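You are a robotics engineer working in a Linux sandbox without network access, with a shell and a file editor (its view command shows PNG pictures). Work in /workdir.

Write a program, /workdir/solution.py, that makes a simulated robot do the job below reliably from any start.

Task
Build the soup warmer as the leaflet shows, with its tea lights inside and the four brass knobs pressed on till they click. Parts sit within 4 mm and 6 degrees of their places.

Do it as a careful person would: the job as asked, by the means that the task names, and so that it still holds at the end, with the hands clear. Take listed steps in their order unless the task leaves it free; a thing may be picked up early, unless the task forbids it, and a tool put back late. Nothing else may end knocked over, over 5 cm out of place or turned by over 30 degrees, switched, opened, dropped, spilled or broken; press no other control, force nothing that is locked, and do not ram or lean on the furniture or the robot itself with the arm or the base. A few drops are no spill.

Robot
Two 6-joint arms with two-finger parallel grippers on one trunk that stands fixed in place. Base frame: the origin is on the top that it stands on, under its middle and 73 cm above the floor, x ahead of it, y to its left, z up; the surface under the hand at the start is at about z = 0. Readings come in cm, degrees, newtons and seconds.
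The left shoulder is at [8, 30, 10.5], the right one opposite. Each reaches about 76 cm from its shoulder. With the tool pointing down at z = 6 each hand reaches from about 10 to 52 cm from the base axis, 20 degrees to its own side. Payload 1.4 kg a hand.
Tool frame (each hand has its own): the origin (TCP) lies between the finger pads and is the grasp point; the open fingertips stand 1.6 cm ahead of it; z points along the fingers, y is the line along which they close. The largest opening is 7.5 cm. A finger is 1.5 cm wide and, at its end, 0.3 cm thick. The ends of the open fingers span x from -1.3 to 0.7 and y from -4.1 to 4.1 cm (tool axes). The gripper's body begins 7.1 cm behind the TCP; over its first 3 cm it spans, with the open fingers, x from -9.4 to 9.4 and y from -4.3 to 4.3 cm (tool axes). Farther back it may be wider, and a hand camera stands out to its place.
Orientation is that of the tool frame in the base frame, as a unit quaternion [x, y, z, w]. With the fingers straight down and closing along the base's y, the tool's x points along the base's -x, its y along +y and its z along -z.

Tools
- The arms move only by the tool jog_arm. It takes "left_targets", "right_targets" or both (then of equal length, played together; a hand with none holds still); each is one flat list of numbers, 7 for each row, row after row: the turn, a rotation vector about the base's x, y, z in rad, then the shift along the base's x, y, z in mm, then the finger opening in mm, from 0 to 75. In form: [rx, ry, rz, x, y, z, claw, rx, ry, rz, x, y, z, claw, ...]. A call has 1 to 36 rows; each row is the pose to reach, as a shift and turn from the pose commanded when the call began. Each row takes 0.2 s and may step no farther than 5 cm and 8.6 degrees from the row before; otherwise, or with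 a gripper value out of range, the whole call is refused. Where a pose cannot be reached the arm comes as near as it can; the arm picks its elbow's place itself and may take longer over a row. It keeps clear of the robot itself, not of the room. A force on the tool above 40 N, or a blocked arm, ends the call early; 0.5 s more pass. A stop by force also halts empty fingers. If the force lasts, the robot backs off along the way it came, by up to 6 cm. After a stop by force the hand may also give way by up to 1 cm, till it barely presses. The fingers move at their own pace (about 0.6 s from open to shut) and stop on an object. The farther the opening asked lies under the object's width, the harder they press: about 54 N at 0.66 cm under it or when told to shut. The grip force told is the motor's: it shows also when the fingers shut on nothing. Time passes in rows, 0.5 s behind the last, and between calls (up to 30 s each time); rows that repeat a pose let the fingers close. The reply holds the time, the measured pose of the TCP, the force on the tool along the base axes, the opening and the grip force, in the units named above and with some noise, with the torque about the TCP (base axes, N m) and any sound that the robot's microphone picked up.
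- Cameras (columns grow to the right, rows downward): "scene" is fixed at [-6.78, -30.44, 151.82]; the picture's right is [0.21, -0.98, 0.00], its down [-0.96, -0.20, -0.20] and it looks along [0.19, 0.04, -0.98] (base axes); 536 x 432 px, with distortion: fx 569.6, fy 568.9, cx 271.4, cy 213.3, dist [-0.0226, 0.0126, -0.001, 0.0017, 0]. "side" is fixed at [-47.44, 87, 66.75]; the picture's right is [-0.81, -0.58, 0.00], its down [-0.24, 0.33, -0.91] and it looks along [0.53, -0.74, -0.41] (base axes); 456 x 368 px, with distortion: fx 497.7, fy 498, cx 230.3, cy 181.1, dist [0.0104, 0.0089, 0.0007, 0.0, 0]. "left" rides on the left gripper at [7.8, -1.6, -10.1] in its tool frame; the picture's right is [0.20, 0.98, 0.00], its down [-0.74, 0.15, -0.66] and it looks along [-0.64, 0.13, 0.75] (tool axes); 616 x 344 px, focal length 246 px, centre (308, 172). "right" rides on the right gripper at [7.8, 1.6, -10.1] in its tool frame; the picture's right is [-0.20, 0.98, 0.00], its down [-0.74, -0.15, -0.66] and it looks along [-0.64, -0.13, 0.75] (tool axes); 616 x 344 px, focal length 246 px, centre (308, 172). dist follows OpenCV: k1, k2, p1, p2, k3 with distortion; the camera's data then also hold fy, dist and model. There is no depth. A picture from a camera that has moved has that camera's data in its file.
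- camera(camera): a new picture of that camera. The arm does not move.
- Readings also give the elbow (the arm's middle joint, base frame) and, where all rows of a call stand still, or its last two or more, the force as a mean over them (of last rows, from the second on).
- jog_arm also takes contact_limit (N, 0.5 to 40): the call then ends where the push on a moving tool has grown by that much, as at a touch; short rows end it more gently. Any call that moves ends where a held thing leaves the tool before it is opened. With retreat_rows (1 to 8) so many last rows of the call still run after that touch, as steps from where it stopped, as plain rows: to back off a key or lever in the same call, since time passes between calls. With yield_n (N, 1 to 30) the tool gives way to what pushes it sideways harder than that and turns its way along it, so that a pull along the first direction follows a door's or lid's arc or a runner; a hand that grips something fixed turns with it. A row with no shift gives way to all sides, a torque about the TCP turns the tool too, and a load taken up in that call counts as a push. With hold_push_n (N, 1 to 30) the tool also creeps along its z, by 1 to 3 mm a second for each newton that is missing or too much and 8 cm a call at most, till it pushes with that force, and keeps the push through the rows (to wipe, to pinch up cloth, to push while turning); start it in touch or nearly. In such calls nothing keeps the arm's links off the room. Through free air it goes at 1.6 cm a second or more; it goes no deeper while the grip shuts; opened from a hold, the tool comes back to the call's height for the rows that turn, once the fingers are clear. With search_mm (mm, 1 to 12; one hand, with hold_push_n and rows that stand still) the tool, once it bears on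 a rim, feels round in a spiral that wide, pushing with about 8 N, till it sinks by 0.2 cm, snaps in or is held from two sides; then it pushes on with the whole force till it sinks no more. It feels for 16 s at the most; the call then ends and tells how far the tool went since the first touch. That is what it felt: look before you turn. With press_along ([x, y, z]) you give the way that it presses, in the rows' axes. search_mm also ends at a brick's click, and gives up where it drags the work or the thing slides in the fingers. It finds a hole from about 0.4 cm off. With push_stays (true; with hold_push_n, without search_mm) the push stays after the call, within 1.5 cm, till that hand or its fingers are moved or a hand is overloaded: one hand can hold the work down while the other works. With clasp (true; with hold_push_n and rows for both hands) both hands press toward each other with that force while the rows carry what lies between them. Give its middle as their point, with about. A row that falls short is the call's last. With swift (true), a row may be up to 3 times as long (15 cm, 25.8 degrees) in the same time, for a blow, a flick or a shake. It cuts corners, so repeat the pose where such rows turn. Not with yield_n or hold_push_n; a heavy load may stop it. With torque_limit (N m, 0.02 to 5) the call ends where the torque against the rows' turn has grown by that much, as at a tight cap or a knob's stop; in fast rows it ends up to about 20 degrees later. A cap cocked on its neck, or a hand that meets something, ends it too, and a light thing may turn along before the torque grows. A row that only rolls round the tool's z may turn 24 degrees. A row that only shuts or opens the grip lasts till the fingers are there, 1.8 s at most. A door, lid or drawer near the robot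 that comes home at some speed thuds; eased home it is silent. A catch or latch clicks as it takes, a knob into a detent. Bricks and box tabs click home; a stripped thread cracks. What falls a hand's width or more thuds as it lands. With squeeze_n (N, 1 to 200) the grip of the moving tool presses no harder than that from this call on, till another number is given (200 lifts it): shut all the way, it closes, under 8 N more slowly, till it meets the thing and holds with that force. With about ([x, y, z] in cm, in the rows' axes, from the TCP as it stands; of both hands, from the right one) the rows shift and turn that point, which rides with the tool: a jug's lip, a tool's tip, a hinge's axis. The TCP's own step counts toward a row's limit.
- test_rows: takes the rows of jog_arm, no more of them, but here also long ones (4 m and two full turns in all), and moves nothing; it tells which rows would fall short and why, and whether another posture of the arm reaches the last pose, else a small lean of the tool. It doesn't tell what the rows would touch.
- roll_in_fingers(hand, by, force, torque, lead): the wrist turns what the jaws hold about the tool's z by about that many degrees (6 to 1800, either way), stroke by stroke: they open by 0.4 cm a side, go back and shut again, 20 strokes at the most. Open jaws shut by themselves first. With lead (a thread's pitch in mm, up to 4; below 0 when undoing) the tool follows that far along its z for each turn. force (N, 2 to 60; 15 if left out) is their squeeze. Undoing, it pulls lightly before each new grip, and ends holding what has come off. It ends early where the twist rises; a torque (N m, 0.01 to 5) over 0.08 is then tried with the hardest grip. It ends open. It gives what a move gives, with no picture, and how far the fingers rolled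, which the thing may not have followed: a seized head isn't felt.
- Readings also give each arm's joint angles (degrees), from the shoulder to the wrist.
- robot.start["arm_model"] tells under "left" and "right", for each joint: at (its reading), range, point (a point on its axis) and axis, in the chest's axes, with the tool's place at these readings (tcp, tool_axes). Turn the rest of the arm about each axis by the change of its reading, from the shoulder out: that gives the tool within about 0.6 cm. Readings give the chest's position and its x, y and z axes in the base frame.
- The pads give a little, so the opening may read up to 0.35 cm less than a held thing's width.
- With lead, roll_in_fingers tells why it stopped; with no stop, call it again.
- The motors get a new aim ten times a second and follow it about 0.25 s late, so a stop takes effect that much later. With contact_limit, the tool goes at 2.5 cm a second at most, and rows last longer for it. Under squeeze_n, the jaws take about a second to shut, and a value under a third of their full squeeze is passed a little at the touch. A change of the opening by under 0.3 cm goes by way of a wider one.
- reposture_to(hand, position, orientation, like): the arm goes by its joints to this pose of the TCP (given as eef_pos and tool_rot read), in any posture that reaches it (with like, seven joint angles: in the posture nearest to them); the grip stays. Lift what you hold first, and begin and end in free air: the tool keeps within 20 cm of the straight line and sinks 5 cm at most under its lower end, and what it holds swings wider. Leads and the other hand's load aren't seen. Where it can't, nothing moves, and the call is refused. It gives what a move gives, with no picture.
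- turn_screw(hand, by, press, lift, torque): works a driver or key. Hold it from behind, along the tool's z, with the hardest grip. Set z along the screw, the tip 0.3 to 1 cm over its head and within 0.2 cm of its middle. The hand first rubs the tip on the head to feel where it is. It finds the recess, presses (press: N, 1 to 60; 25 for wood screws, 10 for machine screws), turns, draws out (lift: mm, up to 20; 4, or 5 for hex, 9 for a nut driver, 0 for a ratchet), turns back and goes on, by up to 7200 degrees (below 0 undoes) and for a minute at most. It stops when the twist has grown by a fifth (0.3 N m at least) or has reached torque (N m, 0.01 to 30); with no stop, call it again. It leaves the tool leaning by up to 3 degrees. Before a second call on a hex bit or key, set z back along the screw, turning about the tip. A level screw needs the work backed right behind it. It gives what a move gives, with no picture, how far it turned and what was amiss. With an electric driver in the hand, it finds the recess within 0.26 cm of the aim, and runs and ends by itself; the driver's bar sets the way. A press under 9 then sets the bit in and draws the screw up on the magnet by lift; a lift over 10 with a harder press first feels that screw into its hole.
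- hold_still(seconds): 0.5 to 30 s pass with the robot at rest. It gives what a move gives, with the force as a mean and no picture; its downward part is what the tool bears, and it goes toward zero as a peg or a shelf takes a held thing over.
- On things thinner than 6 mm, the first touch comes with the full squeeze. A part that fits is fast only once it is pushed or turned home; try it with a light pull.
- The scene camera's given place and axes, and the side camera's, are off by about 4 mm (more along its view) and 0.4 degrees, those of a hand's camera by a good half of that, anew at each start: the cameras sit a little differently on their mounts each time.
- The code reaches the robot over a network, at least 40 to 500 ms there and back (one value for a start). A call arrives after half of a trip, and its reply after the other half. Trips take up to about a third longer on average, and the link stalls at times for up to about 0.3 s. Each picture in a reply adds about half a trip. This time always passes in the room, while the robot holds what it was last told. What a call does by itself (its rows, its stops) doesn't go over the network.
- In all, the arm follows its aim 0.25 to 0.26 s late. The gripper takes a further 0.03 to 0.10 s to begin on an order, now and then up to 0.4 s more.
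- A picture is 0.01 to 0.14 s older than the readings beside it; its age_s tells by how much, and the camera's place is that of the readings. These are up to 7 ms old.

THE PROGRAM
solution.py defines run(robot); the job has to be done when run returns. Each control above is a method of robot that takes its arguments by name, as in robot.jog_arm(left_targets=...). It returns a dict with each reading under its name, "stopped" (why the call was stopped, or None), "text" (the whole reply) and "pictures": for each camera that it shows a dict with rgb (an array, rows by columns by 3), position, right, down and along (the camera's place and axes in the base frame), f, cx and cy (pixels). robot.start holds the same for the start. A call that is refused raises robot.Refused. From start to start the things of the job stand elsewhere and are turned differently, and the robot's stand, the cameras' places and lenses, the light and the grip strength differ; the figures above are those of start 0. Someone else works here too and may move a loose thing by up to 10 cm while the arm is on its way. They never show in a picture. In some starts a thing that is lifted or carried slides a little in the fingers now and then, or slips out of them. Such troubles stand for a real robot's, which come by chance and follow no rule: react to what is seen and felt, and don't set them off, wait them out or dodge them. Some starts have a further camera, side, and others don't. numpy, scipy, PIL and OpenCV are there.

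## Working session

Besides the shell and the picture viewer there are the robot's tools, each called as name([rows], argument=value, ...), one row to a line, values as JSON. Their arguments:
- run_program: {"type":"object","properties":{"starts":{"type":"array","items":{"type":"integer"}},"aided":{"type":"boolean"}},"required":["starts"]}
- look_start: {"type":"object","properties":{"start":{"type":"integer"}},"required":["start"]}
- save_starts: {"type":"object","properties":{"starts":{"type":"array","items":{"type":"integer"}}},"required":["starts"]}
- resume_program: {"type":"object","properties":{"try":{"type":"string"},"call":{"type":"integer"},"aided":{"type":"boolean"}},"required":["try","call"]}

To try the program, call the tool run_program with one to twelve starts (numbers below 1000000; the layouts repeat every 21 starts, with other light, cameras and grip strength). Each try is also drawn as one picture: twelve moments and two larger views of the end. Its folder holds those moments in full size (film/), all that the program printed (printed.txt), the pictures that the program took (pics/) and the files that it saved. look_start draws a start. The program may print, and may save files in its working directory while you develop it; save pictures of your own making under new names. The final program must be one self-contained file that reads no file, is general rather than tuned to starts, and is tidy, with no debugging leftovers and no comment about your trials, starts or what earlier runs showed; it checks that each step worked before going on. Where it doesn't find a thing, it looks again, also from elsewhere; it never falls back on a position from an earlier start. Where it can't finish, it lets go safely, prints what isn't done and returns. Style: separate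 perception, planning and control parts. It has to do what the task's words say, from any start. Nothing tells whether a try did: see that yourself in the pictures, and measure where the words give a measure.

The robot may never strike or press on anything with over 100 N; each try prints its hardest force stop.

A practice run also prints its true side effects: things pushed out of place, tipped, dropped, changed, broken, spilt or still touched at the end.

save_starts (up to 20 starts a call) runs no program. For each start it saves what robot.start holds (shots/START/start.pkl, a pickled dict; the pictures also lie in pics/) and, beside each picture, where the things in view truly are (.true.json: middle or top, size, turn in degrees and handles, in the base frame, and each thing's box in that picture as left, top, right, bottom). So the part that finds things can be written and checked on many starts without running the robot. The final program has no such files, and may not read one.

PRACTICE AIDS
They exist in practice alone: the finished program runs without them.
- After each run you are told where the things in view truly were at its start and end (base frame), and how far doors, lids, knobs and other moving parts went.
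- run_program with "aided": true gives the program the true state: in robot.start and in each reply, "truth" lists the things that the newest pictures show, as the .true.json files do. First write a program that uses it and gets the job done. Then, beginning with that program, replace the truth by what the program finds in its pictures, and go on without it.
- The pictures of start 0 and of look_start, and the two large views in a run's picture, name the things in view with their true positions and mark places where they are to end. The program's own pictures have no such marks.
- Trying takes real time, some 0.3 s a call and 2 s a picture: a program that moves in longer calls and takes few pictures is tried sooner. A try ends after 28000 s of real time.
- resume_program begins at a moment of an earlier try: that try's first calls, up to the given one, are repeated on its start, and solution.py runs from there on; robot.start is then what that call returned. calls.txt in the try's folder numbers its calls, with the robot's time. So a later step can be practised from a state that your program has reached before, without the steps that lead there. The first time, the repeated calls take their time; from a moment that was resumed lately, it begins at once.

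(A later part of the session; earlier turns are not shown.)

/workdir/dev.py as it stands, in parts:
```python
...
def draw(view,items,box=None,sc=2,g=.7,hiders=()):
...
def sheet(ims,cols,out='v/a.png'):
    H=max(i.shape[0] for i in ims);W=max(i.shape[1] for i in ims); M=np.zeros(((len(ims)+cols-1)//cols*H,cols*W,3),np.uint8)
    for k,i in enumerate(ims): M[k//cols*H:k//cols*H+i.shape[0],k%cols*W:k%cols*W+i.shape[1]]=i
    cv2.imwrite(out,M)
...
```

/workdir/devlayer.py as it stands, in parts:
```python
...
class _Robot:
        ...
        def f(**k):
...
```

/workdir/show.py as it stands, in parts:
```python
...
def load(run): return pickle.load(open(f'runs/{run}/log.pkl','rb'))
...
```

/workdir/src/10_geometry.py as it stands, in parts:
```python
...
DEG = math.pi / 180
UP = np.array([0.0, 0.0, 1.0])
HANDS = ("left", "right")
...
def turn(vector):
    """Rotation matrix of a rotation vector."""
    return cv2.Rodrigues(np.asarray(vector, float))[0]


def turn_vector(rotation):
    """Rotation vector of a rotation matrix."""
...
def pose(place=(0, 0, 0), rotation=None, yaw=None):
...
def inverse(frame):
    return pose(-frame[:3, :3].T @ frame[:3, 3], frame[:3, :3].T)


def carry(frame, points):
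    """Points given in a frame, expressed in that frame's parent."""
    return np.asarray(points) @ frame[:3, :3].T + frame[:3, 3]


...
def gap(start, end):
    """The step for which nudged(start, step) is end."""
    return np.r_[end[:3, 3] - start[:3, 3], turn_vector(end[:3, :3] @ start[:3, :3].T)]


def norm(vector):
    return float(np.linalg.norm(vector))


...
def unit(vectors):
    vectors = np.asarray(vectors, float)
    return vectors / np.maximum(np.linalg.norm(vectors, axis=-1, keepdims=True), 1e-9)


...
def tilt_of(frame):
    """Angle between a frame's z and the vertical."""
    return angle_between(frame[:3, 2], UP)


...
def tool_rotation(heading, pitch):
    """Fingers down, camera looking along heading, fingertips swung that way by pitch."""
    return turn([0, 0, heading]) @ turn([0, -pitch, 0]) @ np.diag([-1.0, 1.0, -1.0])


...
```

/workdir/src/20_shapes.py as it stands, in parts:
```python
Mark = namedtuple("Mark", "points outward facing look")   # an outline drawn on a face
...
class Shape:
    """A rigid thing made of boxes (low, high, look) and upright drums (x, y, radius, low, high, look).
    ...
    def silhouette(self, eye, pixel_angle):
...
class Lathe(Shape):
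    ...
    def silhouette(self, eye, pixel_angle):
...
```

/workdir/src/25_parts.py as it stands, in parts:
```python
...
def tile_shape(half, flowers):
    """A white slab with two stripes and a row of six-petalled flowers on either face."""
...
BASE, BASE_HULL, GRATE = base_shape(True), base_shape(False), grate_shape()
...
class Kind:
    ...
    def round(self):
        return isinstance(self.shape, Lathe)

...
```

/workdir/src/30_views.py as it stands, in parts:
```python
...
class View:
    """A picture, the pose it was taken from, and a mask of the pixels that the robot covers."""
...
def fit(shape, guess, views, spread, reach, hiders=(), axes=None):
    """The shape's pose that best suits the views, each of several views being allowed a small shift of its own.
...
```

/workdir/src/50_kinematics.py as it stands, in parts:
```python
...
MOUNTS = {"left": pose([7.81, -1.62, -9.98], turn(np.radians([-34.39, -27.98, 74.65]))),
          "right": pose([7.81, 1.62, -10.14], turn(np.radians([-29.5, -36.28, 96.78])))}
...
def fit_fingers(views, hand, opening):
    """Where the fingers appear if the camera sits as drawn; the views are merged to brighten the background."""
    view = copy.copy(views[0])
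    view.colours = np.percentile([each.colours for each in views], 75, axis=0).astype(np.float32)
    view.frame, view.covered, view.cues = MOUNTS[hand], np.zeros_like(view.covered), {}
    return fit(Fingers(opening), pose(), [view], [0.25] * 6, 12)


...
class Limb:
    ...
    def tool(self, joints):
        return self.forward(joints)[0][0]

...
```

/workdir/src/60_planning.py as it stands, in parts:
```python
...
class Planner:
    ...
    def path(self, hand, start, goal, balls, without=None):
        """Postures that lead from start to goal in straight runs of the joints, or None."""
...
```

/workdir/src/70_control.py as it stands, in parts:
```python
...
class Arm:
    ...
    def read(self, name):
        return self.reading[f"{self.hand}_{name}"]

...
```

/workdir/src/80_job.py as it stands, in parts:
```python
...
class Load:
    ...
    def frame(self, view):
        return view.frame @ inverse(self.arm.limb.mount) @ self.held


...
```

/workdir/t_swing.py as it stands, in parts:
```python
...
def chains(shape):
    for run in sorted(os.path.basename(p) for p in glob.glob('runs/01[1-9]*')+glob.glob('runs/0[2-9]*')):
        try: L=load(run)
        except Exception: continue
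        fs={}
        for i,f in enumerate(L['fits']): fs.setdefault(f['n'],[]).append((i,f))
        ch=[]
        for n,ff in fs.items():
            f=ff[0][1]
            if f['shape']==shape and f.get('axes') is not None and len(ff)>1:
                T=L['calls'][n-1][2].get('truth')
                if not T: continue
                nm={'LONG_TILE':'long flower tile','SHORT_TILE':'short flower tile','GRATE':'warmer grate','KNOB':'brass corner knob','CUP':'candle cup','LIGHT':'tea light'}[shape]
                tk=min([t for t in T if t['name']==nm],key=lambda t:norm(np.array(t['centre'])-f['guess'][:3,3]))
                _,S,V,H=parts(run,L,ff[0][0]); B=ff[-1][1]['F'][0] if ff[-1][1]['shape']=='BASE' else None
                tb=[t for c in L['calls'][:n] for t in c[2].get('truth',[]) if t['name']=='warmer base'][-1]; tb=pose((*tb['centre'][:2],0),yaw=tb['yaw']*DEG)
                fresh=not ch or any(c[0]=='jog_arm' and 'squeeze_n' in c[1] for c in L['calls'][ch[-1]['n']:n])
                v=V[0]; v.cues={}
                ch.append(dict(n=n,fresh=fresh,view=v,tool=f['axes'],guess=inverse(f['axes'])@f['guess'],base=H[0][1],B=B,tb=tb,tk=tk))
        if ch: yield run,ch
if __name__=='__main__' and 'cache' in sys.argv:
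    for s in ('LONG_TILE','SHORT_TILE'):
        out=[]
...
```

```bash
cd /workdir && cat > t_sw3.py <<'EOF'
exec(open('show.py').read())
def tile2(half,flowers,crease=True):
    s=tile_shape(half,flowers)
    if crease:
        across=np.outer(np.linspace(-.17,.17,6),(0,1,0))
        s.marks+= [Mark(across+(e*half,0,2.8),np.tile(UP,(6,1)),np.array([e,0,0]),'any') for e in (-1,1)]
    return s
THR=[.2]
def outline(self, eye, pixel_angle):
    parts = [self.silhouette(eye, pixel_angle)]
    for points, outward, facing, look in self.marks:
        if unit(eye - points.mean(0)) @ facing > THR[0]:
            parts.append((points, np.cross(facing, outward), outward, np.full(len(points), look, "U8")))
    return [np.concatenate(column) for column in zip(*parts)]
Shape.outline=outline
PIN=pose((0,0,.4))
def held2(shape,held,view,tool,base,P):
    H=[(BASE,base)]; pinch=tool@PIN
    fits=[]
    for sw,dx,dz in P['starts']:
        g=pinch@pose((dx,0,dz),turn([0,sw*DEG,0]))@inverse(PIN)@held
        F=fit(shape,g,[view],P['spread'],P['reach'],H,pinch); fits.append((F.support-P['pen']*(sw!=0 or dx!=0 or dz!=0),F))
    return max(fits,key=lambda p:p[0])[1]
def test(name,shape,P,verbose=False):
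    D=pickle.load(open(f'exp/{name}.pkl','rb')); errs=[]; t0=time.time(); kind=globals()[name+'S']
    for run,ch in D:
        out=[]
        for c in ch:
            v=View.__new__(View); v.__dict__.update(c['view']); v.colours=v.colours.astype(np.float32); v.cues={}
            if c['fresh']: held=c['guess']
            F=held2(shape,held,v,c['tool'],c['base'],P); held=inverse(c['tool'])@F.frame
            if c['B'] is not None:
                e=inverse(c['B'])@F.frame; t=carry(inverse(c['tb']),np.array(c['tk']['centre']))
                d=min(norm(e[:3,3]-t),norm(e[:3,3]-t*(-1,-1,1)))
                errs.append((abs(tilt_of(e)/DEG-c['tk']['tilt']),d,F.support)); out.append(f"{c['n']}:{c['tk']['tilt']}/{tilt_of(e)/DEG:.0f}({d*10:.0f},{F.support*100:.0f})")
        if verbose and (run in verbose): print(run,' '.join(out))
    e=np.array(errs); print(name,len(e),'tilt mean',e[:,0].mean().round(2),'>2:',(e[:,0]>2).sum(),'>4:',(e[:,0]>4).sum(),'pos mean',e[:,1].mean().round(2),'>.4:',(e[:,1]>.4).sum(),'sup',e[:,2].mean().round(2),f'{(time.time()-t0)/len(e):.2f}s',flush=True)
LT=lambda c=True:tile2(9.5,(-6.87,-2.29,2.29,6.87),c)
ST=lambda c=True:tile2(5.0,(-2.22,2.22),c)
if __name__=='__main__' and len(sys.argv)==1:
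    P=dict(starts=[(s,0,0) for s in (0,-4,4,-8,8,-13,13)],spread=(.1,.08,.1,.7,2.5,.7),reach=8,pen=.03)
    for thr,c in ((.2,False),(.2,True),(.08,False),(.08,True)):
        THR[0]=thr; print(thr,c,end=' '); test('LONG_TILE',LT(c),P,['016_start4','016_start13','011_start10'] if (thr,c)==(.08,True) else False)
EOF
OMP_NUM_THREADS=1 python3 t_sw3.py
```

```text
0.2 False LONG_TILE 217 tilt mean 1.1 >2: 28 >4: 10 pos mean 0.51 >.4: 59 sup 0.91 0.15s
0.2 True LONG_TILE 217 tilt mean 9.26 >2: 70 >4: 50 pos mean 0.73 >.4: 75 sup 0.88 0.17s
0.08 False LONG_TILE 217 tilt mean 5.88 >2: 78 >4: 63 pos mean 0.77 >.4: 94 sup 0.74 0.20s
0.08 True 011_start10 394:2/5(14,68) 398:7/15(17,70) 403:10/22(19,80) 408:9/26(22,84) 415:21/33(21,88) 420:10/23(23,45) 425:8/18(25,52) 430:5/16(29,58) 437:6/16(29,59) 442:9/13(27,51) 449:6/13(30,61) 485:3/23(19,72) 490:3/30(24,78) 495:3/30(24,78) 502:8/31(21,79) 507:8/31(21,78) 513:12/31(17,75) 515:18/35(15,87) 536:0/11(8,72) 539:1/21(16,85) 545:1/20(14,83) 547:1/24(18,95)
016_start13 341:1/1(1,60) 344:0/0(2,60) 347:0/0(2,58) 349:0/0(2,58) 351:0/4(4,62) 380:2/3(22,72) 385:3/2(22,75) 389:3/3(22,76) 391:3/1(20,74) 394:1/2(17,73) 397:1/3(20,74) 401:3/2(21,75) 408:2/1(19,72) 410:2/4(18,73) 413:1/10(11,72) 416:2/5(15,71) 418:2/1(18,73) 424:3/6(15,73) 426:3/4(17,73) 429:1/5(13,73) 432:2/3(16,72) 436:2/3(17,70) 442:3/4(16,72) 444:2/5(15,73) 447:1/8(12,70) 450:2/13(8,70) 451:2/11(9,71) 457:3/11(11,71) 459:2/23(6,71) 462:0/21(5,71) 467:0/33(11,79) 472:5/45(16,85) 504:0/0(3,60) 508:1/6(2,66) 512:1/8(3,79) 514:1/12(5,89) 517:1/12(4,94)
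016_start4 327:1/1(2,71) 331:0/0(1,70) 333:1/0(1,70) 337:0/0(2,70) 339:0/1(2,70) 341:0/5(6,79) 370:5/5(1,69) 373:5/5(1,69) 380:13/13(4,69) 385:18/18(3,73) 388:16/16(2,71) 391:16/16(3,68) 392:16/16(3,69) 398:16/16(3,71) 401:16/17(3,67) 404:17/17(4,72) 406:16/17(3,73) 410:16/16(3,76) 413:16/16(3,68) 416:16/17(4,70) 421:17/17(3,72) 426:16/17(3,70) 431:16/17(4,75) 434:26/27(5,70) 439:25/32(8,74) 443:23/35(12,77) 448:22/40(15,81) 452:21/38(16,81) 459:18/35(15,80) 460:18/35(15,81) 463:17/34(14,81) 468:23/43(18,81) 473:25/52(21,87) 478:20/48(21,81) 482:21/49(22,91) 487:20/48(21,90) 491:22/49(22,92) 495:21/48(21,92) 502:20/48(22,90) 507:22/49(22,90) 512:22/49(22,92) 517:21/49(22,90) 524:21/49(23,89) 526:21/50(23,86) 529:7/50(33,84) 534:4/51(30,89) 539:15/60(31,90) 544:16/68(35,92) 551:16/61(32,89) 593:0/0(3,67) 595:1/0(3,67) 597:1/1(4,68) 603:1/1(4,68) 605:1/1(4,67) 608:0/0(4,75)
LONG_TILE 217 tilt mean 6.87 >2: 88 >4: 76 pos mean 0.85 >.4: 103 sup 0.72 0.24s
```

```bash
cd /workdir && sed -i "s/fits.append((F.support-P\['pen'\]\*(sw!=0 or dx!=0 or dz!=0),F))/fits.append((F.count*(F.support-P['z'])-P['pen']*(sw!=0 or dx!=0 or dz!=0),F))/" t_sw3.py && cat > t_sw4.py <<'EOF'
exec(open('t_sw3.py').read().split("if __name__=='__main__' and len")[0])
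P=dict(starts=[(s,0,0) for s in (0,-4,4,-8,8,-13,13)],spread=(.1,.08,.1,.7,2.5,.7),reach=8,pen=2,z=.4)
for thr,c in ((.2,False),(.2,True),(.08,False),(.08,True)):
    THR[0]=thr; print(thr,c,end=' '); test('LONG_TILE',LT(c),P,['016_start4','016_start13','011_start10'] if (thr,c)==(.2,True) else False)
EOF
OMP_NUM_THREADS=1 python3 t_sw4.py;  python3 t_in.py 016_start13 375 400
```

```text
0.2 False LONG_TILE 217 tilt mean 2.38 >2: 49 >4: 35 pos mean 0.61 >.4: 71 sup 0.92 0.21s
0.2 True 011_start10 394:2/3(13,82) 398:7/14(16,82) 403:10/21(18,90) 408:9/23(19,89) 415:21/32(19,93) 420:10/24(24,58) 425:8/18(25,58) 430:5/22(33,55) 437:6/11(28,63) 442:9/12(28,66) 449:6/13(31,77) 485:3/7(10,82) 490:3/6(10,87) 495:3/15(15,83) 502:8/19(14,91) 507:8/19(14,95) 513:12/20(10,97) 515:18/22(9,93) 536:0/1(1,82) 539:1/1(1,85) 545:1/0(0,85) 547:1/1(1,62)
016_start13 341:1/1(1,96) 344:0/0(2,96) 347:0/0(1,96) 349:0/0(1,98) 351:0/4(3,96) 380:2/28(9,63) 385:3/40(15,82) 389:3/39(15,83) 391:3/50(22,84) 394:1/61(30,85) 397:1/60(30,81) 401:3/61(30,85) 408:2/61(31,87) 410:2/61(30,85) 413:1/59(30,84) 416:2/63(33,85) 418:2/66(34,89) 424:3/67(35,90) 426:3/67(35,88) 429:1/66(35,87) 432:2/66(36,88) 436:2/66(35,89) 442:3/66(35,88) 444:2/66(36,87) 447:1/65(35,85) 450:2/67(36,89) 451:2/67(36,87) 457:3/68(36,89) 459:2/71(38,66) 462:0/63(33,84) 467:0/66(34,78) 472:5/71(35,88) 504:0/0(2,85) 508:1/2(2,83) 512:1/2(2,85) 514:1/2(2,90) 517:1/1(3,89)
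016_start4 327:1/1(1,94) 331:0/0(1,94) 333:1/0(1,95) 337:0/0(2,95) 339:0/0(1,97) 341:0/0(2,100) 370:5/5(1,89) 373:5/5(0,85) 380:13/13(3,76) 385:18/18(2,90) 388:16/16(2,86) 391:16/16(2,83) 392:16/16(2,83) 398:16/16(2,81) 401:16/17(2,80) 404:17/17(2,82) 406:16/17(2,83) 410:16/16(2,85) 413:16/17(2,79) 416:16/17(4,81) 421:17/17(2,82) 426:16/17(2,82) 431:16/17(2,82) 434:26/26(3,82) 439:25/25(3,78) 443:23/24(3,78) 448:22/23(3,79) 452:21/21(3,78) 459:18/18(3,74) 460:18/18(3,76) 463:17/18(3,74) 468:23/26(5,83) 473:25/32(6,92) 478:20/26(7,83) 482:21/27(7,86) 487:20/26(6,86) 491:22/28(8,87) 495:21/27(7,85) 502:20/26(8,84) 507:22/27(7,85) 512:22/27(8,83) 517:21/27(9,84) 524:21/27(8,97) 526:21/27(7,97) 529:7/19(13,60) 534:4/32(19,79) 539:15/45(22,81) 544:16/46(22,81) 551:16/48(23,82) 593:0/0(2,86) 595:1/0(3,90) 597:1/1(3,90) 603:1/1(3,92) 605:1/1(4,96) 608:0/1(3,99)
LONG_TILE 217 tilt mean 9.62 >2: 71 >4: 65 pos mean 0.79 >.4: 76 sup 0.88 0.21s
0.08 False LONG_TILE 217 tilt mean 3.34 >2: 67 >4: 50 pos mean 0.63 >.4: 85 sup 0.71 0.24s
0.08 True LONG_TILE 217 tilt mean 3.85 >2: 74 >4: 58 pos mean 0.73 >.4: 91 sup 0.7 0.21s
380 f 176 est [-2.1  0.6 78.9] true [-0.  1. 69.] T 2 ray [ 0.2  0.7 -0.7] held [-2.76 -0.01  3.7 ] 0.98 63 B 0.91 101
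385 f 179 est [-1.1 -0.7 63.1] true [ 1. -0. 53.] T 3 ray [ 0.2  0.7 -0.7] held [-2.74 -0.01  3.7 ] 0.99 63 B 0.89 92
389 f 182 est [-1.4 -1.4 54.2] true [-0. -0. 44.] T 3 ray [ 0.2  0.7 -0.7] held [-2.75 -0.01  3.7 ] 0.99 63 B 0.89 93
391 f 185 est [-1.6 -1.3 38.3] true [-0. -0. 28.] T 3 ray [ 0.2  0.7 -0.7] held [-2.74 -0.01  3.7 ] 0.97 57 B 0.87 97
394 f 188 est [-1.4 -1.   8.8] true [-0.  1.  0.] T 1 ray [ 0.2  0.7 -0.7] held [-2.74 -0.02  3.7 ] 0.98 44 B 0.70 115
397 f 191 est [-1.2 -0.5 66.8] true [ 1.  1. 58.] T 1 ray [ 0.2  0.7 -0.7] held [-2.76 -0.03  3.71] 0.99 63 B 0.89 94
```

```bash
cd /workdir && cat > t_sw5.py <<'EOF'
exec(open('show.py').read())
M={}
for run in sorted(os.path.basename(p) for p in glob.glob('runs/01[1-6]*')):
    try: L=load(run)
    except Exception: continue
    for h in HANDS:
        ids=[i for i,f in enumerate(L['fits']) if f['shape']=='BASE' and f['views'][0][0] and f['views'][0][0][1]==h and f['F'][1]>.6][:6]
        if len(ids)<3: continue
        try: V=[parts(run,L,i)[2][0] for i in ids]
        except Exception: continue
        w=L['calls'][L['fits'][ids[0]]['n']-1][2].get(h+'_grip_width',7.5)
        F=fit_fingers(V,h,w); M[run,h]=inverse(F.frame)@MOUNTS[h]
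pickle.dump(M,open('exp/mounts.pkl','wb')); print(len(M))
EOF
OMP_NUM_THREADS=1 python3 t_sw5.py
python3 - <<'EOF'
s=open('/workdir/t_sw3.py').read()
s=s.replace("F=held2(shape,held,v,c['tool'],c['base'],P); held=inverse(c['tool'])@F.frame","""tool=v.frame@inverse(MT[run,v.id[1]])
            F=held2(shape,held,v,tool,c['base'],P); held=inverse(tool)@F.frame
            if c['fresh']: oop.append(np.r_[(inverse(held)@PIN)[1,3]*10,np.array([held[2,1],held[0,1]])/DEG])""")
s=s.replace("errs=[];","errs=[]; oop=[]; MT=pickle.load(open('exp/mounts.pkl','rb'));").replace("    for run,ch in D:\n","    for run,ch in D:\n        if run[:3]=='011' and not P.get('old'): continue\n")
s=s.replace(",flush=True)",",'oop',np.std(oop,0),flush=True)")
open('/workdir/t_sw3.py','w').write(s)
EOF
cat > t_sw4.py <<'EOF'
exec(open('t_sw3.py').read().split("if __name__=='__main__' and len")[0])
for thr,c in ((.2,False),(.2,True),(.08,False),(.08,True)):
  for sp in ((.4,.04,.5,.4,5,.4),):
    P=dict(starts=[(s,0,0) for s in (0,)],spread=sp,reach=12,pen=2,z=.4)
    THR[0]=thr; print(thr,c,end=' '); test('LONG_TILE',LT(c),P,['016_start4','016_start13'] if c else False)
EOF
OMP_NUM_THREADS=1 python3 t_sw4.py
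```

```text
48
0.2 False Traceback (most recent call last):
  File "/workdir/t_sw4.py", line 5, in <module>
    THR[0]=thr; print(thr,c,end=' '); test('LONG_TILE',LT(c),P,['016_start4','016_start13'] if c else False)
                                      ~~~~^^^^^^^^^^^^^^^^^^^^^^^^^^^^^^^^^^^^^^^^^^^^^^^^^^^^^^^^^^^^^^^^^^
  File "<string>", line 32, in test
AttributeError: 'View' object has no attribute 'id'
```

```bash
cd /workdir && sed -i "s/v=V\[0\]; v.cues={}/v=V[0]; v.cues={}; v.id=f['views'][0][0]/" t_swing.py && OMP_NUM_THREADS=1 python3 t_swing.py cache && OMP_NUM_THREADS=1 python3 t_sw4.py
```

```text
lever [-0.  0.  0.]
0.2 False LONG_TILE 187 tilt mean 1.27 >2: 39 >4: 10 pos mean 0.69 >.4: 69 sup 0.92 0.04s oop [0.16 0.2  0.14]
0.2 True 016_start13 341:1/1(1,96) 344:0/0(1,96) 347:0/0(1,96) 349:0/1(1,99) 351:0/1(2,96) 380:2/2(1,92) 385:3/3(1,96) 389:3/2(1,97) 391:3/3(3,99) 394:1/2(2,95) 397:1/1(1,93) 401:3/3(1,96) 408:2/2(3,97) 410:2/2(4,97) 413:1/1(3,93) 416:2/1(3,92) 418:2/1(2,93) 424:3/2(3,97) 426:3/2(5,99) 429:1/0(4,96) 432:2/1(2,96) 436:2/1(2,96) 442:3/2(3,98) 444:2/1(5,99) 447:1/0(5,93) 450:2/1(3,92) 451:2/1(3,92) 457:3/2(5,98) 459:2/1(7,99) 462:0/2(6,93) 467:0/3(9,78) 472:5/2(10,72) 504:0/0(2,86) 508:1/4(14,56) 512:1/4(17,83) 514:1/5(18,88) 517:1/2(17,51)
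016_start4 327:1/0(1,92) 331:0/0(0,93) 333:1/0(1,95) 337:0/0(1,95) 339:0/1(1,97) 341:0/1(1,100) 370:5/5(1,90) 373:5/5(2,85) 380:13/2(3,44) 385:18/12(9,59) 388:16/8(17,60) 391:16/8(21,78) 392:16/8(22,78) 398:16/8(22,77) 401:16/8(22,78) 404:17/8(22,78) 406:16/8(22,81) 410:16/7(22,80) 413:16/7(22,81) 416:16/7(20,80) 421:17/8(22,80) 426:16/8(22,80) 431:16/7(22,80) 434:26/11(22,52) 439:25/10(23,55) 443:23/9(26,54) 448:22/7(30,55) 452:21/1(35,32) 459:18/4(36,38) 460:18/4(37,36) 463:17/7(41,48) 468:23/10(45,39) 473:25/8(44,33) 478:20/11(45,32) 482:21/12(46,38) 487:20/16(46,40) 491:22/15(47,45) 495:21/16(46,43) 502:20/17(48,49) 507:22/15(46,47) 512:22/16(46,43) 517:21/16(47,43) 524:21/14(47,33) 526:21/11(48,40) 529:7/11(54,0) 534:4/14(54,67) 539:15/2(62,43) 544:16/1(63,45) 551:16/2(62,49) 593:0/0(2,86) 595:1/0(2,89) 597:1/1(3,90) 603:1/1(3,92) 605:1/2(4,96) 608:0/1(2,99)
LONG_TILE 187 tilt mean 2.92 >2: 57 >4: 46 pos mean 1.05 >.4: 67 sup 0.82 0.06s oop [0.16 0.2  0.13]
0.08 False LONG_TILE 187 tilt mean 0.59 >2: 8 >4: 3 pos mean 0.26 >.4: 23 sup 0.65 0.05s oop [0.13 0.2  0.09]
0.08 True 016_start13 341:1/1(1,60) 344:0/0(1,59) 347:0/0(1,57) 349:0/0(1,57) 351:0/1(1,57) 380:2/3(2,55) 385:3/4(2,60) 389:3/3(1,62) 391:3/3(0,55) 394:1/1(1,54) 397:1/2(5,60) 401:3/3(3,53) 408:2/2(2,55) 410:2/2(1,55) 413:1/1(3,47) 416:2/2(4,55) 418:2/2(4,53) 424:3/3(3,57) 426:3/2(2,56) 429:1/1(4,45) 432:2/2(6,56) 436:2/2(5,56) 442:3/3(4,56) 444:2/2(2,57) 447:1/1(4,42) 450:2/2(4,52) 451:2/2(4,53) 457:3/2(3,56) 459:2/2(1,55) 462:0/1(3,48) 467:0/4(25,50) 472:5/1(32,66) 504:0/0(4,51) 508:1/2(5,49) 512:1/2(5,49) 514:1/2(4,52) 517:1/1(5,46)
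016_start4 327:1/0(1,70) 331:0/0(1,69) 333:1/0(1,70) 337:0/0(2,70) 339:0/0(2,70) 341:0/1(2,72) 370:5/5(3,66) 373:5/6(4,65) 380:13/7(4,43) 385:18/19(4,73) 388:16/17(3,72) 391:16/16(4,69) 392:16/16(4,69) 398:16/16(2,71) 401:16/17(3,68) 404:17/17(3,72) 406:16/17(3,74) 410:16/16(3,76) 413:16/17(4,69) 416:16/16(3,69) 421:17/17(3,73) 426:16/17(3,70) 431:16/16(3,73) 434:26/25(6,53) 439:25/25(2,72) 443:23/23(2,71) 448:22/22(2,75) 452:21/21(2,74) 459:18/18(2,70) 460:18/18(2,71) 463:17/17(2,69) 468:23/23(2,75) 473:25/26(1,84) 478:20/21(2,77) 482:21/22(2,77) 487:20/21(2,76) 491:22/22(2,80) 495:21/21(1,77) 502:20/21(3,77) 507:22/23(2,77) 512:22/22(3,77) 517:21/21(3,77) 524:21/21(2,86) 526:21/21(2,75) 529:7/16(7,39) 534:4/18(3,52) 539:15/27(5,58) 544:16/28(6,58) 551:16/26(7,60) 593:0/0(4,66) 595:1/0(4,68) 597:1/1(5,68) 603:1/1(5,69) 605:1/1(5,68) 608:0/0(3,74)
LONG_TILE 187 tilt mean 0.86 >2: 8 >4: 6 pos mean 0.31 >.4: 49 sup 0.65 0.05s oop [0.14 0.21 0.09]
```

```bash
cd /workdir && cat > t_sw6.py <<'EOF'
exec(open('t_sw3.py').read().split("if __name__=='__main__' and len")[0])
name=sys.argv[1]; D=pickle.load(open(f'exp/{name}.pkl','rb')); MT=pickle.load(open('exp/mounts.pkl','rb')); THR[0]=.08; ims=[]
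S={c:(LT if name[0]=='L' else ST)(c) for c in (False,True)}
for run,ch in D:
    if run[:3]=='011': continue
    for k,c in enumerate(ch):
        if c['fresh']: held=c['guess']; k0=k
        if k-k0 not in (0,2): continue
        v=View.__new__(View); v.__dict__.update(c['view']); v.colours=v.colours.astype(np.float32); v.cues={}
        tool=v.frame@inverse(MT[run,v.id[1]]); o=f"{run[1:3]}_{run[9:]:2} {c['n']} T{c['tk']['tilt']} p{turn_vector(held[:3,:3]@tool_rotation(0,0))[1]/DEG:3.0f} x{(inverse(held)@PIN)[0,3]:.1f}"
        for cr in (False,True):
            F=fit(S[cr],tool@held,[v],(.4,.04,.5,.4,5,.4),12,[(BASE,c['base'])],tool@PIN); e=inverse(tool@held)@F.frame
            d=carry(e,(inverse(held)@PIN)[:3,3])-(inverse(held)@PIN)[:3,3]
            o+=f" | {d[0]*10:5.1f} {d[2]*10:5.1f} sw {turn_vector(e[:3,:3])[1]/DEG:5.1f} s{F.support:.2f} n{F.count}"
        print(o)
        if len(ims)<8 and k==k0 and len(sys.argv)>2: ims.append(draw(v,[(S[True],F.frame)],(260,0,360,150),3.5,1,[]))
if ims: sheet(ims,4)
EOF
OMP_NUM_THREADS=1 python3 t_sw6.py LONG_TILE 1
```

```text
15_0  293 T1 p  0 x-3.6 |  -0.7  -0.9 sw  -0.2 s0.59 n133 |  -0.6  -0.9 sw  -0.1 s0.56 n139
15_0  302 T0 p  0 x-3.6 |  -0.7  -0.9 sw  -0.2 s0.69 n105 |  -0.5  -1.3 sw   0.3 s0.70 n122
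15_0  331 T0 p  5 x-3.6 |  -0.5  -1.4 sw   0.0 s0.69 n114 |  -0.4  -1.5 sw   0.3 s0.66 n120
15_0  340 T0 p  5 x-3.6 |  -0.7  -0.8 sw  -0.2 s0.73 n110 |  -0.6  -1.0 sw   0.5 s0.74 n115
15_2  308 T1 p 10 x-3.6 |  -0.5  -0.3 sw  -0.1 s0.60 n139 |  -0.5  -0.3 sw   0.1 s0.58 n145
15_2  317 T1 p 10 x-3.6 |  -0.8  -0.0 sw  -0.2 s0.61 n134 |  -0.8  -0.0 sw  -0.2 s0.60 n140
15_2  349 T0 p 15 x-3.7 |   0.5  -4.2 sw  -0.4 s0.55 n145 |   0.4  -4.2 sw  -0.4 s0.53 n151
15_2  358 T2 p 15 x-3.7 |  -0.1  -5.4 sw  -1.0 s0.51 n145 |   0.5  -6.0 sw   0.6 s0.50 n153
15_4  285 T1 p  0 x-3.6 |   0.8  -0.3 sw   0.1 s0.70 n109 |   0.9  -0.3 sw   0.2 s0.67 n115
15_4  293 T0 p  0 x-3.6 |   0.7  -0.0 sw   0.1 s0.71 n106 |   0.7  -0.1 sw   0.1 s0.69 n112
15_4  328 T2 p  5 x-3.7 |   1.8  -0.6 sw   1.6 s0.70 n105 |   1.9  -0.7 sw   1.9 s0.67 n111
15_4  340 T1 p  5 x-3.7 |   1.3  -2.1 sw   1.8 s0.63 n103 |   1.6  -2.8 sw   2.7 s0.70 n102
16_10 296 T0 p 20 x-3.6 |   0.0   1.2 sw  -0.6 s0.82 n96 |   0.0   1.0 sw  -0.0 s0.76 n101
16_10 306 T1 p 20 x-3.6 |   1.7  -1.5 sw   0.3 s0.80 n88 |   1.7  -1.5 sw   0.3 s0.75 n94
16_10 344 T1 p 30 x-3.7 |  -0.7   3.1 sw  -0.6 s0.74 n108 |  -0.7   3.4 sw  -0.9 s0.65 n133
16_10 353 T0 p 30 x-3.7 |  -0.4   2.0 sw   0.2 s0.65 n109 |  -0.4   2.1 sw   0.1 s0.61 n115
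16_11 641 T1 p  5 x-3.6 |   1.3   0.2 sw   0.2 s0.76 n96 |   1.4   0.2 sw   0.3 s0.73 n102
16_11 648 T0 p  5 x-3.6 |   1.1   0.8 sw  -0.0 s0.81 n93 |   1.1   0.8 sw  -0.1 s0.80 n99
16_11 681 T1 p 10 x-3.7 |  -0.4   1.5 sw  -0.2 s0.68 n111 |  -0.5   1.6 sw  -0.2 s0.65 n117
16_11 690 T1 p 10 x-3.7 |  -0.6  -0.7 sw  -0.3 s0.73 n92 |  -0.3  -1.0 sw   0.6 s0.74 n99
16_13 335 T1 p  5 x-3.7 |   0.2   1.3 sw   0.0 s0.66 n122 |   0.2   1.2 sw   0.2 s0.64 n127
16_13 344 T0 p  5 x-3.7 |  -0.1   1.4 sw   0.1 s0.59 n130 |  -0.0   1.3 sw   0.2 s0.59 n136
16_13 375 T0 p 10 x-3.7 |  -2.9 -15.7 sw  -0.9 s0.64 n127 |  -0.7 -16.7 sw   2.7 s0.52 n135
16_13 385 T3 p 10 x-3.7 |  -3.2 -17.8 sw  -1.1 s0.60 n130 |  -3.1 -18.1 sw   0.1 s0.60 n136
16_13 499 T1 p 10 x-3.6 |  -1.0   1.5 sw   0.0 s0.56 n139 |  -1.0   1.5 sw  -0.1 s0.55 n145
16_13 508 T1 p 10 x-3.6 |   8.8 -10.5 sw  -4.5 s0.53 n95 |   8.5 -10.2 sw  -4.2 s0.48 n102
16_17 330 T1 p  5 x-3.6 |   0.4  -0.3 sw   0.1 s0.70 n106 |   0.4  -0.4 sw   0.1 s0.67 n112
16_17 339 T0 p  5 x-3.6 |   0.1   0.0 sw   0.1 s0.72 n103 |   0.0   0.1 sw  -0.1 s0.72 n109
16_17 373 T1 p 10 x-3.6 |   0.3  -0.9 sw  -0.2 s0.71 n105 |   0.4  -0.8 sw   0.0 s0.68 n111
16_17 382 T1 p 10 x-3.6 |   0.3  -2.5 sw  -1.1 s0.71 n108 |   0.7  -3.1 sw   0.2 s0.69 n115
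16_4  321 T1 p  0 x-3.6 |   1.3   0.2 sw   0.1 s0.69 n107 |   1.4   0.2 sw   0.3 s0.66 n113
16_4  331 T0 p  0 x-3.6 |   1.1   1.0 sw   0.1 s0.72 n102 |   1.2   1.0 sw   0.2 s0.71 n108
16_4  365 T1 p  5 x-3.5 |  -0.0   1.6 sw   0.0 s0.69 n107 |  -0.1   1.6 sw   0.0 s0.66 n113
16_4  373 T5 p  5 x-3.5 |  -0.3  -1.4 sw   4.1 s0.64 n110 |   0.3  -2.4 sw   5.1 s0.63 n116
16_4  586 T3 p  5 x-3.6 |   0.5   1.9 sw   0.1 s0.69 n106 |   0.5   1.8 sw   0.3 s0.65 n112
16_4  595 T1 p  5 x-3.6 |   0.3   0.2 sw  -0.5 s0.69 n103 |   0.6   0.0 sw   0.4 s0.68 n109
16_6  735 T1 p  5 x-3.6 |   1.2   0.4 sw  -0.1 s0.75 n96 |   1.2   0.4 sw  -0.1 s0.70 n102
16_6  742 T0 p  5 x-3.6 |   1.2  -1.2 sw  -0.0 s0.80 n92 |   1.1  -1.2 sw  -0.0 s0.75 n98
16_6  772 T1 p  5 x-3.6 |   1.2  -0.5 sw   0.1 s0.79 n96 |   1.2  -0.5 sw   0.2 s0.76 n102
16_6  779 T0 p  5 x-3.6 |   0.8   0.6 sw   0.0 s0.80 n94 |   0.8   0.6 sw   0.2 s0.77 n100
16_7  355 T1 p  5 x-3.6 |  -0.4   0.2 sw   0.2 s0.61 n132 |  -0.4   0.2 sw   0.4 s0.58 n137
16_7  365 T0 p  5 x-3.6 |  -0.6   0.8 sw   0.0 s0.59 n125 |  -0.6   0.8 sw   0.1 s0.58 n131
16_7  394 T0 p  5 x-3.7 |  -1.2   1.2 sw  -0.4 s0.59 n128 |  -1.2   1.2 sw  -0.2 s0.56 n134
16_7  401 T1 p  5 x-3.7 |  -1.0  -1.7 sw  -0.4 s0.53 n125 |  -0.8  -1.9 sw   0.6 s0.57 n119
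16_8  386 T0 p  5 x-3.6 |  -0.5   0.5 sw   0.0 s0.69 n108 |  -0.5   0.4 sw   0.2 s0.66 n114
16_8  396 T1 p  5 x-3.6 |  -0.7   0.6 sw   0.2 s0.69 n102 |  -0.7   0.6 sw   0.2 s0.69 n109
16_8  430 T1 p 15 x-3.6 |   0.3   0.7 sw  -0.1 s0.72 n108 |   0.4   0.6 sw  -0.0 s0.69 n114
16_8  438 T0 p 15 x-3.6 |  -0.1  -0.9 sw  -0.2 s0.62 n106 |   0.2  -1.2 sw   0.8 s0.62 n112
```

View /workdir/v/a.png

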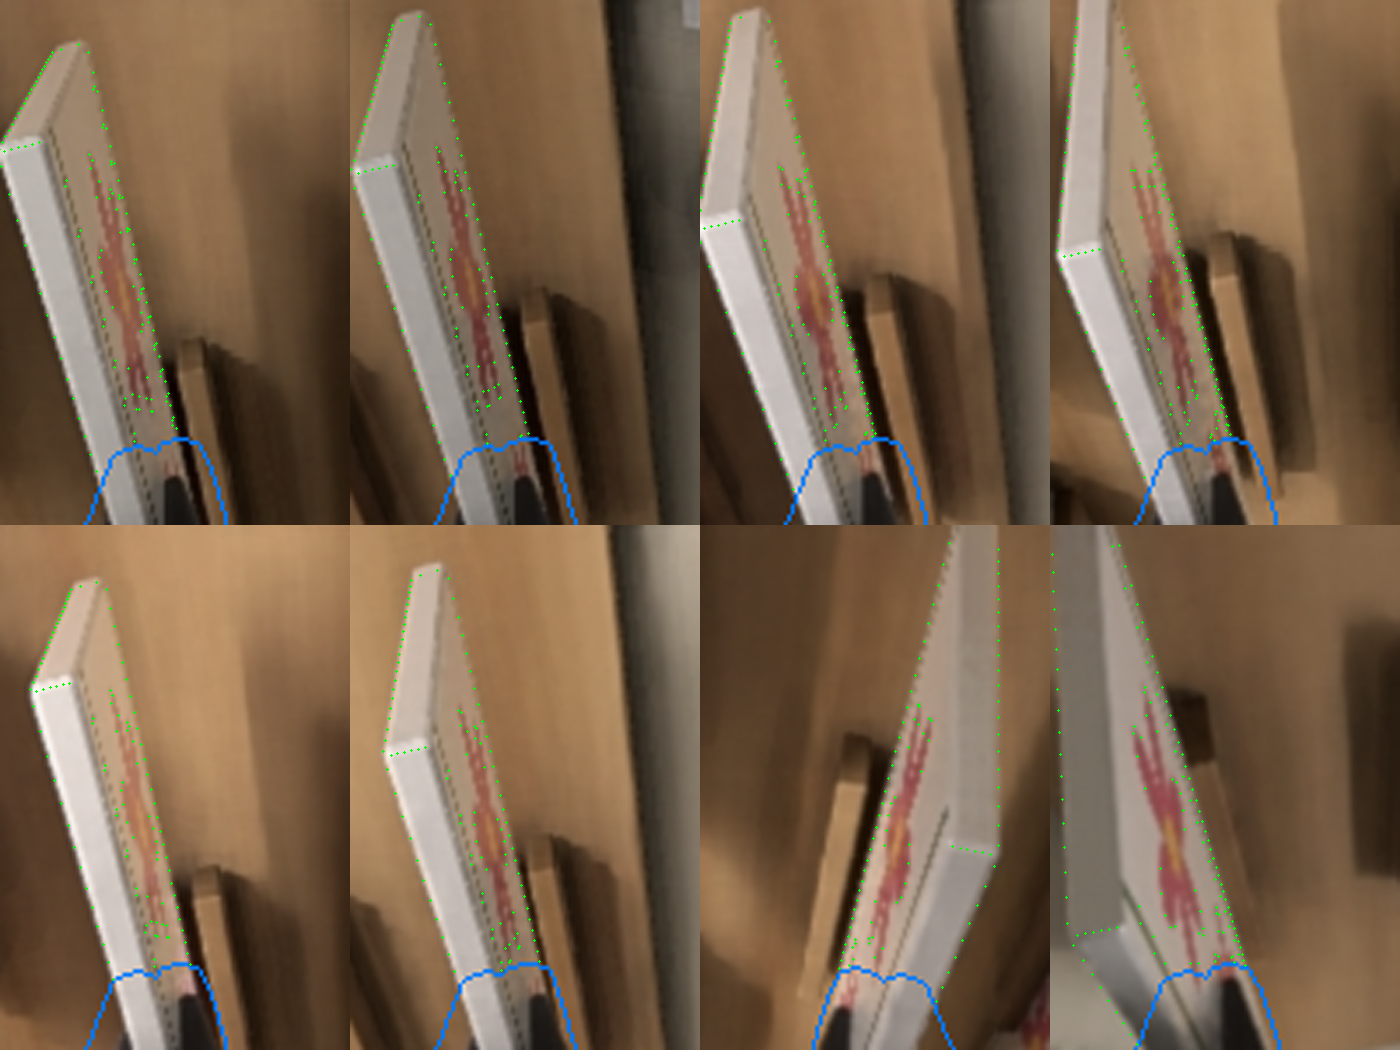

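```bash
cd /workdir && sed -i "s/for s in ('LONG_TILE','SHORT_TILE'):/for s in ('GRATE','KNOB','CUP','LIGHT'):/; s/glob.glob('runs\/01\[1-9\]\*')/glob.glob('runs\/01[5-6]*')/" t_swing.py && OMP_NUM_THREADS=1 python3 t_swing.py cache && cat > t_sw4.py <<'EOF'
exec(open('t_sw3.py').read().split("if __name__=='__main__' and len")[0])
def held2(shape,held,view,tool,base,P):
    H=[(BASE,base)]; pinch=tool@PIN
    if P.get('old_way'):
        a=fit(shape,tool@held,[view],(.12,.12,.12,1,2,1),5,H,pose((tool@held)[:3,3],tool[:3,:3])); b=fit(shape,tool@held,[view],(.6,.12,.6,1,8,1),20,H,pose((tool@held)[:3,3],tool[:3,:3]))
        return b if b.support>a.support+.1 else a
    fits=[]
    if P['firm'] is not None:
        F=fit(shape,tool@held,[view],(.12,.05,.12,.6,1.5,.6),5,H,pinch); fits.append((F.support+P['firm'],F))
    for sw in P['sw']:
        F=fit(shape,pinch@pose(rotation=turn([0,sw*DEG,0]))@inverse(PIN)@held,[view],(.4,.05,.5,.6,5,.6),P['reach'],H,pinch); fits.append((F.support-.08*(sw!=0),F))
    return max(fits,key=lambda p:p[0] if P['by']=='s' else p[1].count*(p[0]-.3))[1]
for name in sys.argv[1:]:
  THR[0]=.08 if 'TILE' in name else .2
  for P in (dict(old_way=1),dict(firm=None,sw=(0,),reach=12,by='s'),dict(firm=.05,sw=(0,),reach=12,by='s'),dict(firm=.05,sw=(0,),reach=20,by='s'),dict(firm=.05,sw=(0,-8,8),reach=12,by='s'),dict(firm=.05,sw=(0,-8,8),reach=12,by='c')):
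    print(list(P.values()),end=' '); test(name,globals()[name],P)
EOF
(OMP_NUM_THREADS=1 python3 t_sw4.py LONG_TILE GRATE CUP > exp/a.txt &  OMP_NUM_THREADS=1 python3 t_sw4.py SHORT_TILE KNOB LIGHT > exp/b.txt; wait); cat exp/a.txt exp/b.txt
```

```text
lever [-0.  0.  0.]
[1] LONG_TILE 187 tilt mean 4.37 >2: 55 >4: 49 pos mean 0.69 >.4: 65 sup 0.7 0.11s oop [0.3  0.31 0.16]
[None, (0,), 12, 's'] LONG_TILE 187 tilt mean 3.11 >2: 46 >4: 43 pos mean 1.11 >.4: 72 sup 0.64 0.07s oop [0.15 0.24 0.11]
[0.05, (0,), 12, 's'] LONG_TILE 187 tilt mean 0.82 >2: 16 >4: 6 pos mean 0.25 >.4: 15 sup 0.67 0.10s oop [0.22 0.28 0.13]
[0.05, (0,), 20, 's'] LONG_TILE 187 tilt mean 3.98 >2: 52 >4: 45 pos mean 0.74 >.4: 53 sup 0.69 0.10s oop [0.22 0.28 0.13]
[0.05, (0, -8, 8), 12, 's'] LONG_TILE 187 tilt mean 0.99 >2: 20 >4: 9 pos mean 0.26 >.4: 18 sup 0.67 0.19s oop [0.22 0.28 0.13]
[0.05, (0, -8, 8), 12, 'c'] LONG_TILE 187 tilt mean 0.7 >2: 11 >4: 3 pos mean 0.22 >.4: 13 sup 0.66 0.20s oop [0.22 0.28 0.13]
[1] GRATE 54 tilt mean 0.24 >2: 0 >4: 0 pos mean 0.08 >.4: 0 sup 0.58 0.21s oop [1.25 7.16 2.86]
[None, (0,), 12, 's'] GRATE 54 tilt mean 0.26 >2: 0 >4: 0 pos mean 0.08 >.4: 0 sup 0.58 0.11s oop [1.27 7.16 2.86]
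[0.05, (0,), 12, 's'] GRATE 54 tilt mean 0.24 >2: 0 >4: 0 pos mean 0.08 >.4: 0 sup 0.58 0.17s oop [1.25 7.16 2.86]
[0.05, (0,), 20, 's'] GRATE 54 tilt mean 0.24 >2: 0 >4: 0 pos mean 0.08 >.4: 0 sup 0.58 0.20s oop [1.23 7.16 2.86]
[0.05, (0, -8, 8), 12, 's'] GRATE 54 tilt mean 0.24 >2: 0 >4: 0 pos mean 0.08 >.4: 0 sup 0.58 0.37s oop [1.25 7.16 2.86]
[0.05, (0, -8, 8), 12, 'c'] GRATE 54 tilt mean 0.24 >2: 0 >4: 0 pos mean 0.08 >.4: 0 sup 0.58 0.38s oop [1.25 7.16 2.86]
[1] CUP 174 tilt mean 0.72 >2: 1 >4: 0 pos mean 0.12 >.4: 0 sup 0.78 0.10s oop [0.37 0.46 0.09]
[None, (0,), 12, 's'] CUP 174 tilt mean 0.72 >2: 4 >4: 0 pos mean 0.13 >.4: 5 sup 0.76 0.06s oop [0.42 0.23 0.06]
[0.05, (0,), 12, 's'] CUP 174 tilt mean 0.69 >2: 2 >4: 0 pos mean 0.11 >.4: 0 sup 0.78 0.09s oop [0.3  0.21 0.05]
[0.05, (0,), 20, 's'] CUP 174 tilt mean 0.67 >2: 0 >4: 0 pos mean 0.11 >.4: 0 sup 0.78 0.08s oop [0.31 0.19 0.04]
[0.05, (0, -8, 8), 12, 's'] CUP 174 tilt mean 0.69 >2: 1 >4: 1 pos mean 0.12 >.4: 1 sup 0.78 0.17s oop [0.3  0.19 0.04]
[0.05, (0, -8, 8), 12, 'c'] CUP 174 tilt mean 0.69 >2: 1 >4: 1 pos mean 0.12 >.4: 1 sup 0.78 0.12s oop [0.3  0.19 0.04]
[1] SHORT_TILE 112 tilt mean 0.83 >2: 6 >4: 6 pos mean 0.24 >.4: 10 sup 0.64 0.12s oop [0.25 0.35 0.22]
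[None, (0,), 12, 's'] SHORT_TILE 112 tilt mean 0.5 >2: 0 >4: 0 pos mean 0.25 >.4: 12 sup 0.63 0.08s oop [0.12 0.26 0.16]
[0.05, (0,), 12, 's'] SHORT_TILE 112 tilt mean 0.48 >2: 0 >4: 0 pos mean 0.19 >.4: 3 sup 0.63 0.10s oop [0.18 0.31 0.16]
[0.05, (0,), 20, 's'] SHORT_TILE 112 tilt mean 0.49 >2: 0 >4: 0 pos mean 0.19 >.4: 3 sup 0.63 0.11s oop [0.18 0.31 0.16]
[0.05, (0, -8, 8), 12, 's'] SHORT_TILE 112 tilt mean 0.48 >2: 0 >4: 0 pos mean 0.19 >.4: 3 sup 0.63 0.19s oop [0.18 0.31 0.16]
[0.05, (0, -8, 8), 12, 'c'] SHORT_TILE 112 tilt mean 0.54 >2: 1 >4: 1 pos mean 0.19 >.4: 3 sup 0.63 0.20s oop [0.18 0.31 0.16]
[1] KNOB 470 tilt mean 20.35 >2: 107 >4: 70 pos mean 0.3 >.4: 89 sup 0.84 0.08s oop [0.22 0.15 0.08]
[None, (0,), 12, 's'] KNOB 470 tilt mean 19.59 >2: 102 >4: 72 pos mean 0.32 >.4: 109 sup 0.83 0.05s oop [0.13 0.06 0.03]
[0.05, (0,), 12, 's'] KNOB 470 tilt mean 20.3 >2: 103 >4: 71 pos mean 0.28 >.4: 84 sup 0.83 0.07s oop [0.14 0.06 0.03]
[0.05, (0,), 20, 's'] KNOB 470 tilt mean 20.28 >2: 106 >4: 70 pos mean 0.28 >.4: 85 sup 0.84 0.08s oop [0.14 0.06 0.03]
[0.05, (0, -8, 8), 12, 's'] KNOB 470 tilt mean 20.08 >2: 99 >4: 59 pos mean 0.27 >.4: 84 sup 0.84 0.13s oop [0.14 0.06 0.03]
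[0.05, (0, -8, 8), 12, 'c'] KNOB 470 tilt mean 20.33 >2: 103 >4: 63 pos mean 0.28 >.4: 85 sup 0.84 0.10s oop [0.14 0.06 0.03]
[1] LIGHT 305 tilt mean 1.32 >2: 42 >4: 0 pos mean 0.18 >.4: 3 sup 0.97 0.06s oop [0.5  0.41 0.07]
[None, (0,), 12, 's'] LIGHT 305 tilt mean 1.17 >2: 24 >4: 0 pos mean 0.15 >.4: 0 sup 0.97 0.04s oop [0.25 0.17 0.03]
[0.05, (0,), 12, 's'] LIGHT 305 tilt mean 1.26 >2: 36 >4: 0 pos mean 0.16 >.4: 0 sup 0.97 0.05s oop [0.3  0.17 0.02]
[0.05, (0,), 20, 's'] LIGHT 305 tilt mean 1.27 >2: 36 >4: 0 pos mean 0.16 >.4: 0 sup 0.97 0.06s oop [0.31 0.17 0.02]
[0.05, (0, -8, 8), 12, 's'] LIGHT 305 tilt mean 1.26 >2: 36 >4: 0 pos mean 0.16 >.4: 0 sup 0.97 0.10s oop [0.3  0.17 0.02]
[0.05, (0, -8, 8), 12, 'c'] LIGHT 305 tilt mean 1.27 >2: 42 >4: 0 pos mean 0.17 >.4: 2 sup 0.97 0.10s oop [0.31 0.16 0.02]
```

```bash
cd /workdir && cat > t_sw7.py <<'EOF'
exec(open('t_sw3.py').read().split("if __name__=='__main__' and len")[0])
R={}
for run in ('016_start4','016_start13','016_start10','016_start17','016_start7','016_start8','016_start6'):
    L=load(run)
    for i,f in enumerate(L['fits']):
        if 'TILE' in f['shape'] and f['axes'] is None and f['F'][1]>.3 and f['spread'][0]<1:
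            _,S,V,H=parts(run,L,i); o=[]
            for t in (.2,.08):
                THR[0]=t; F=fit(S,f['guess'],V,f['spread'],f['reach'],H); o.append(F)
            R.setdefault(f['spread'],[]).append((o[0].support,o[1].support,*(gap(o[0].frame,o[1].frame)[:3]*10)))
for k,v in R.items():
    v=np.array(v); print(k,len(v),'old',np.percentile(v[:,0],(0,10,50)),'new',np.percentile(v[:,1],(0,10,50)),'shift',np.abs(v[:,2:]).max(0))
EOF
OMP_NUM_THREADS=1 python3 t_sw7.py
```

```text
(0.3, 0.3, 0.3, 0.3, 0.3, 1) 30 old [0.54 0.76 0.83] new [0.54 0.76 0.83] shift [0.01 0.01 0.01]
(0.2, 0.2, 0.1, 0.5, 0.5, 0.5) 30 old [0.65 0.8  0.93] new [0.45 0.51 0.61] shift [0.09 0.12 0.28]
(0.2, 0.2, 0.2, 3, 3, 1) 57 old [0.55 0.69 0.98] new [0.54 0.63 0.74] shift [0.95 0.94 0.85]
```

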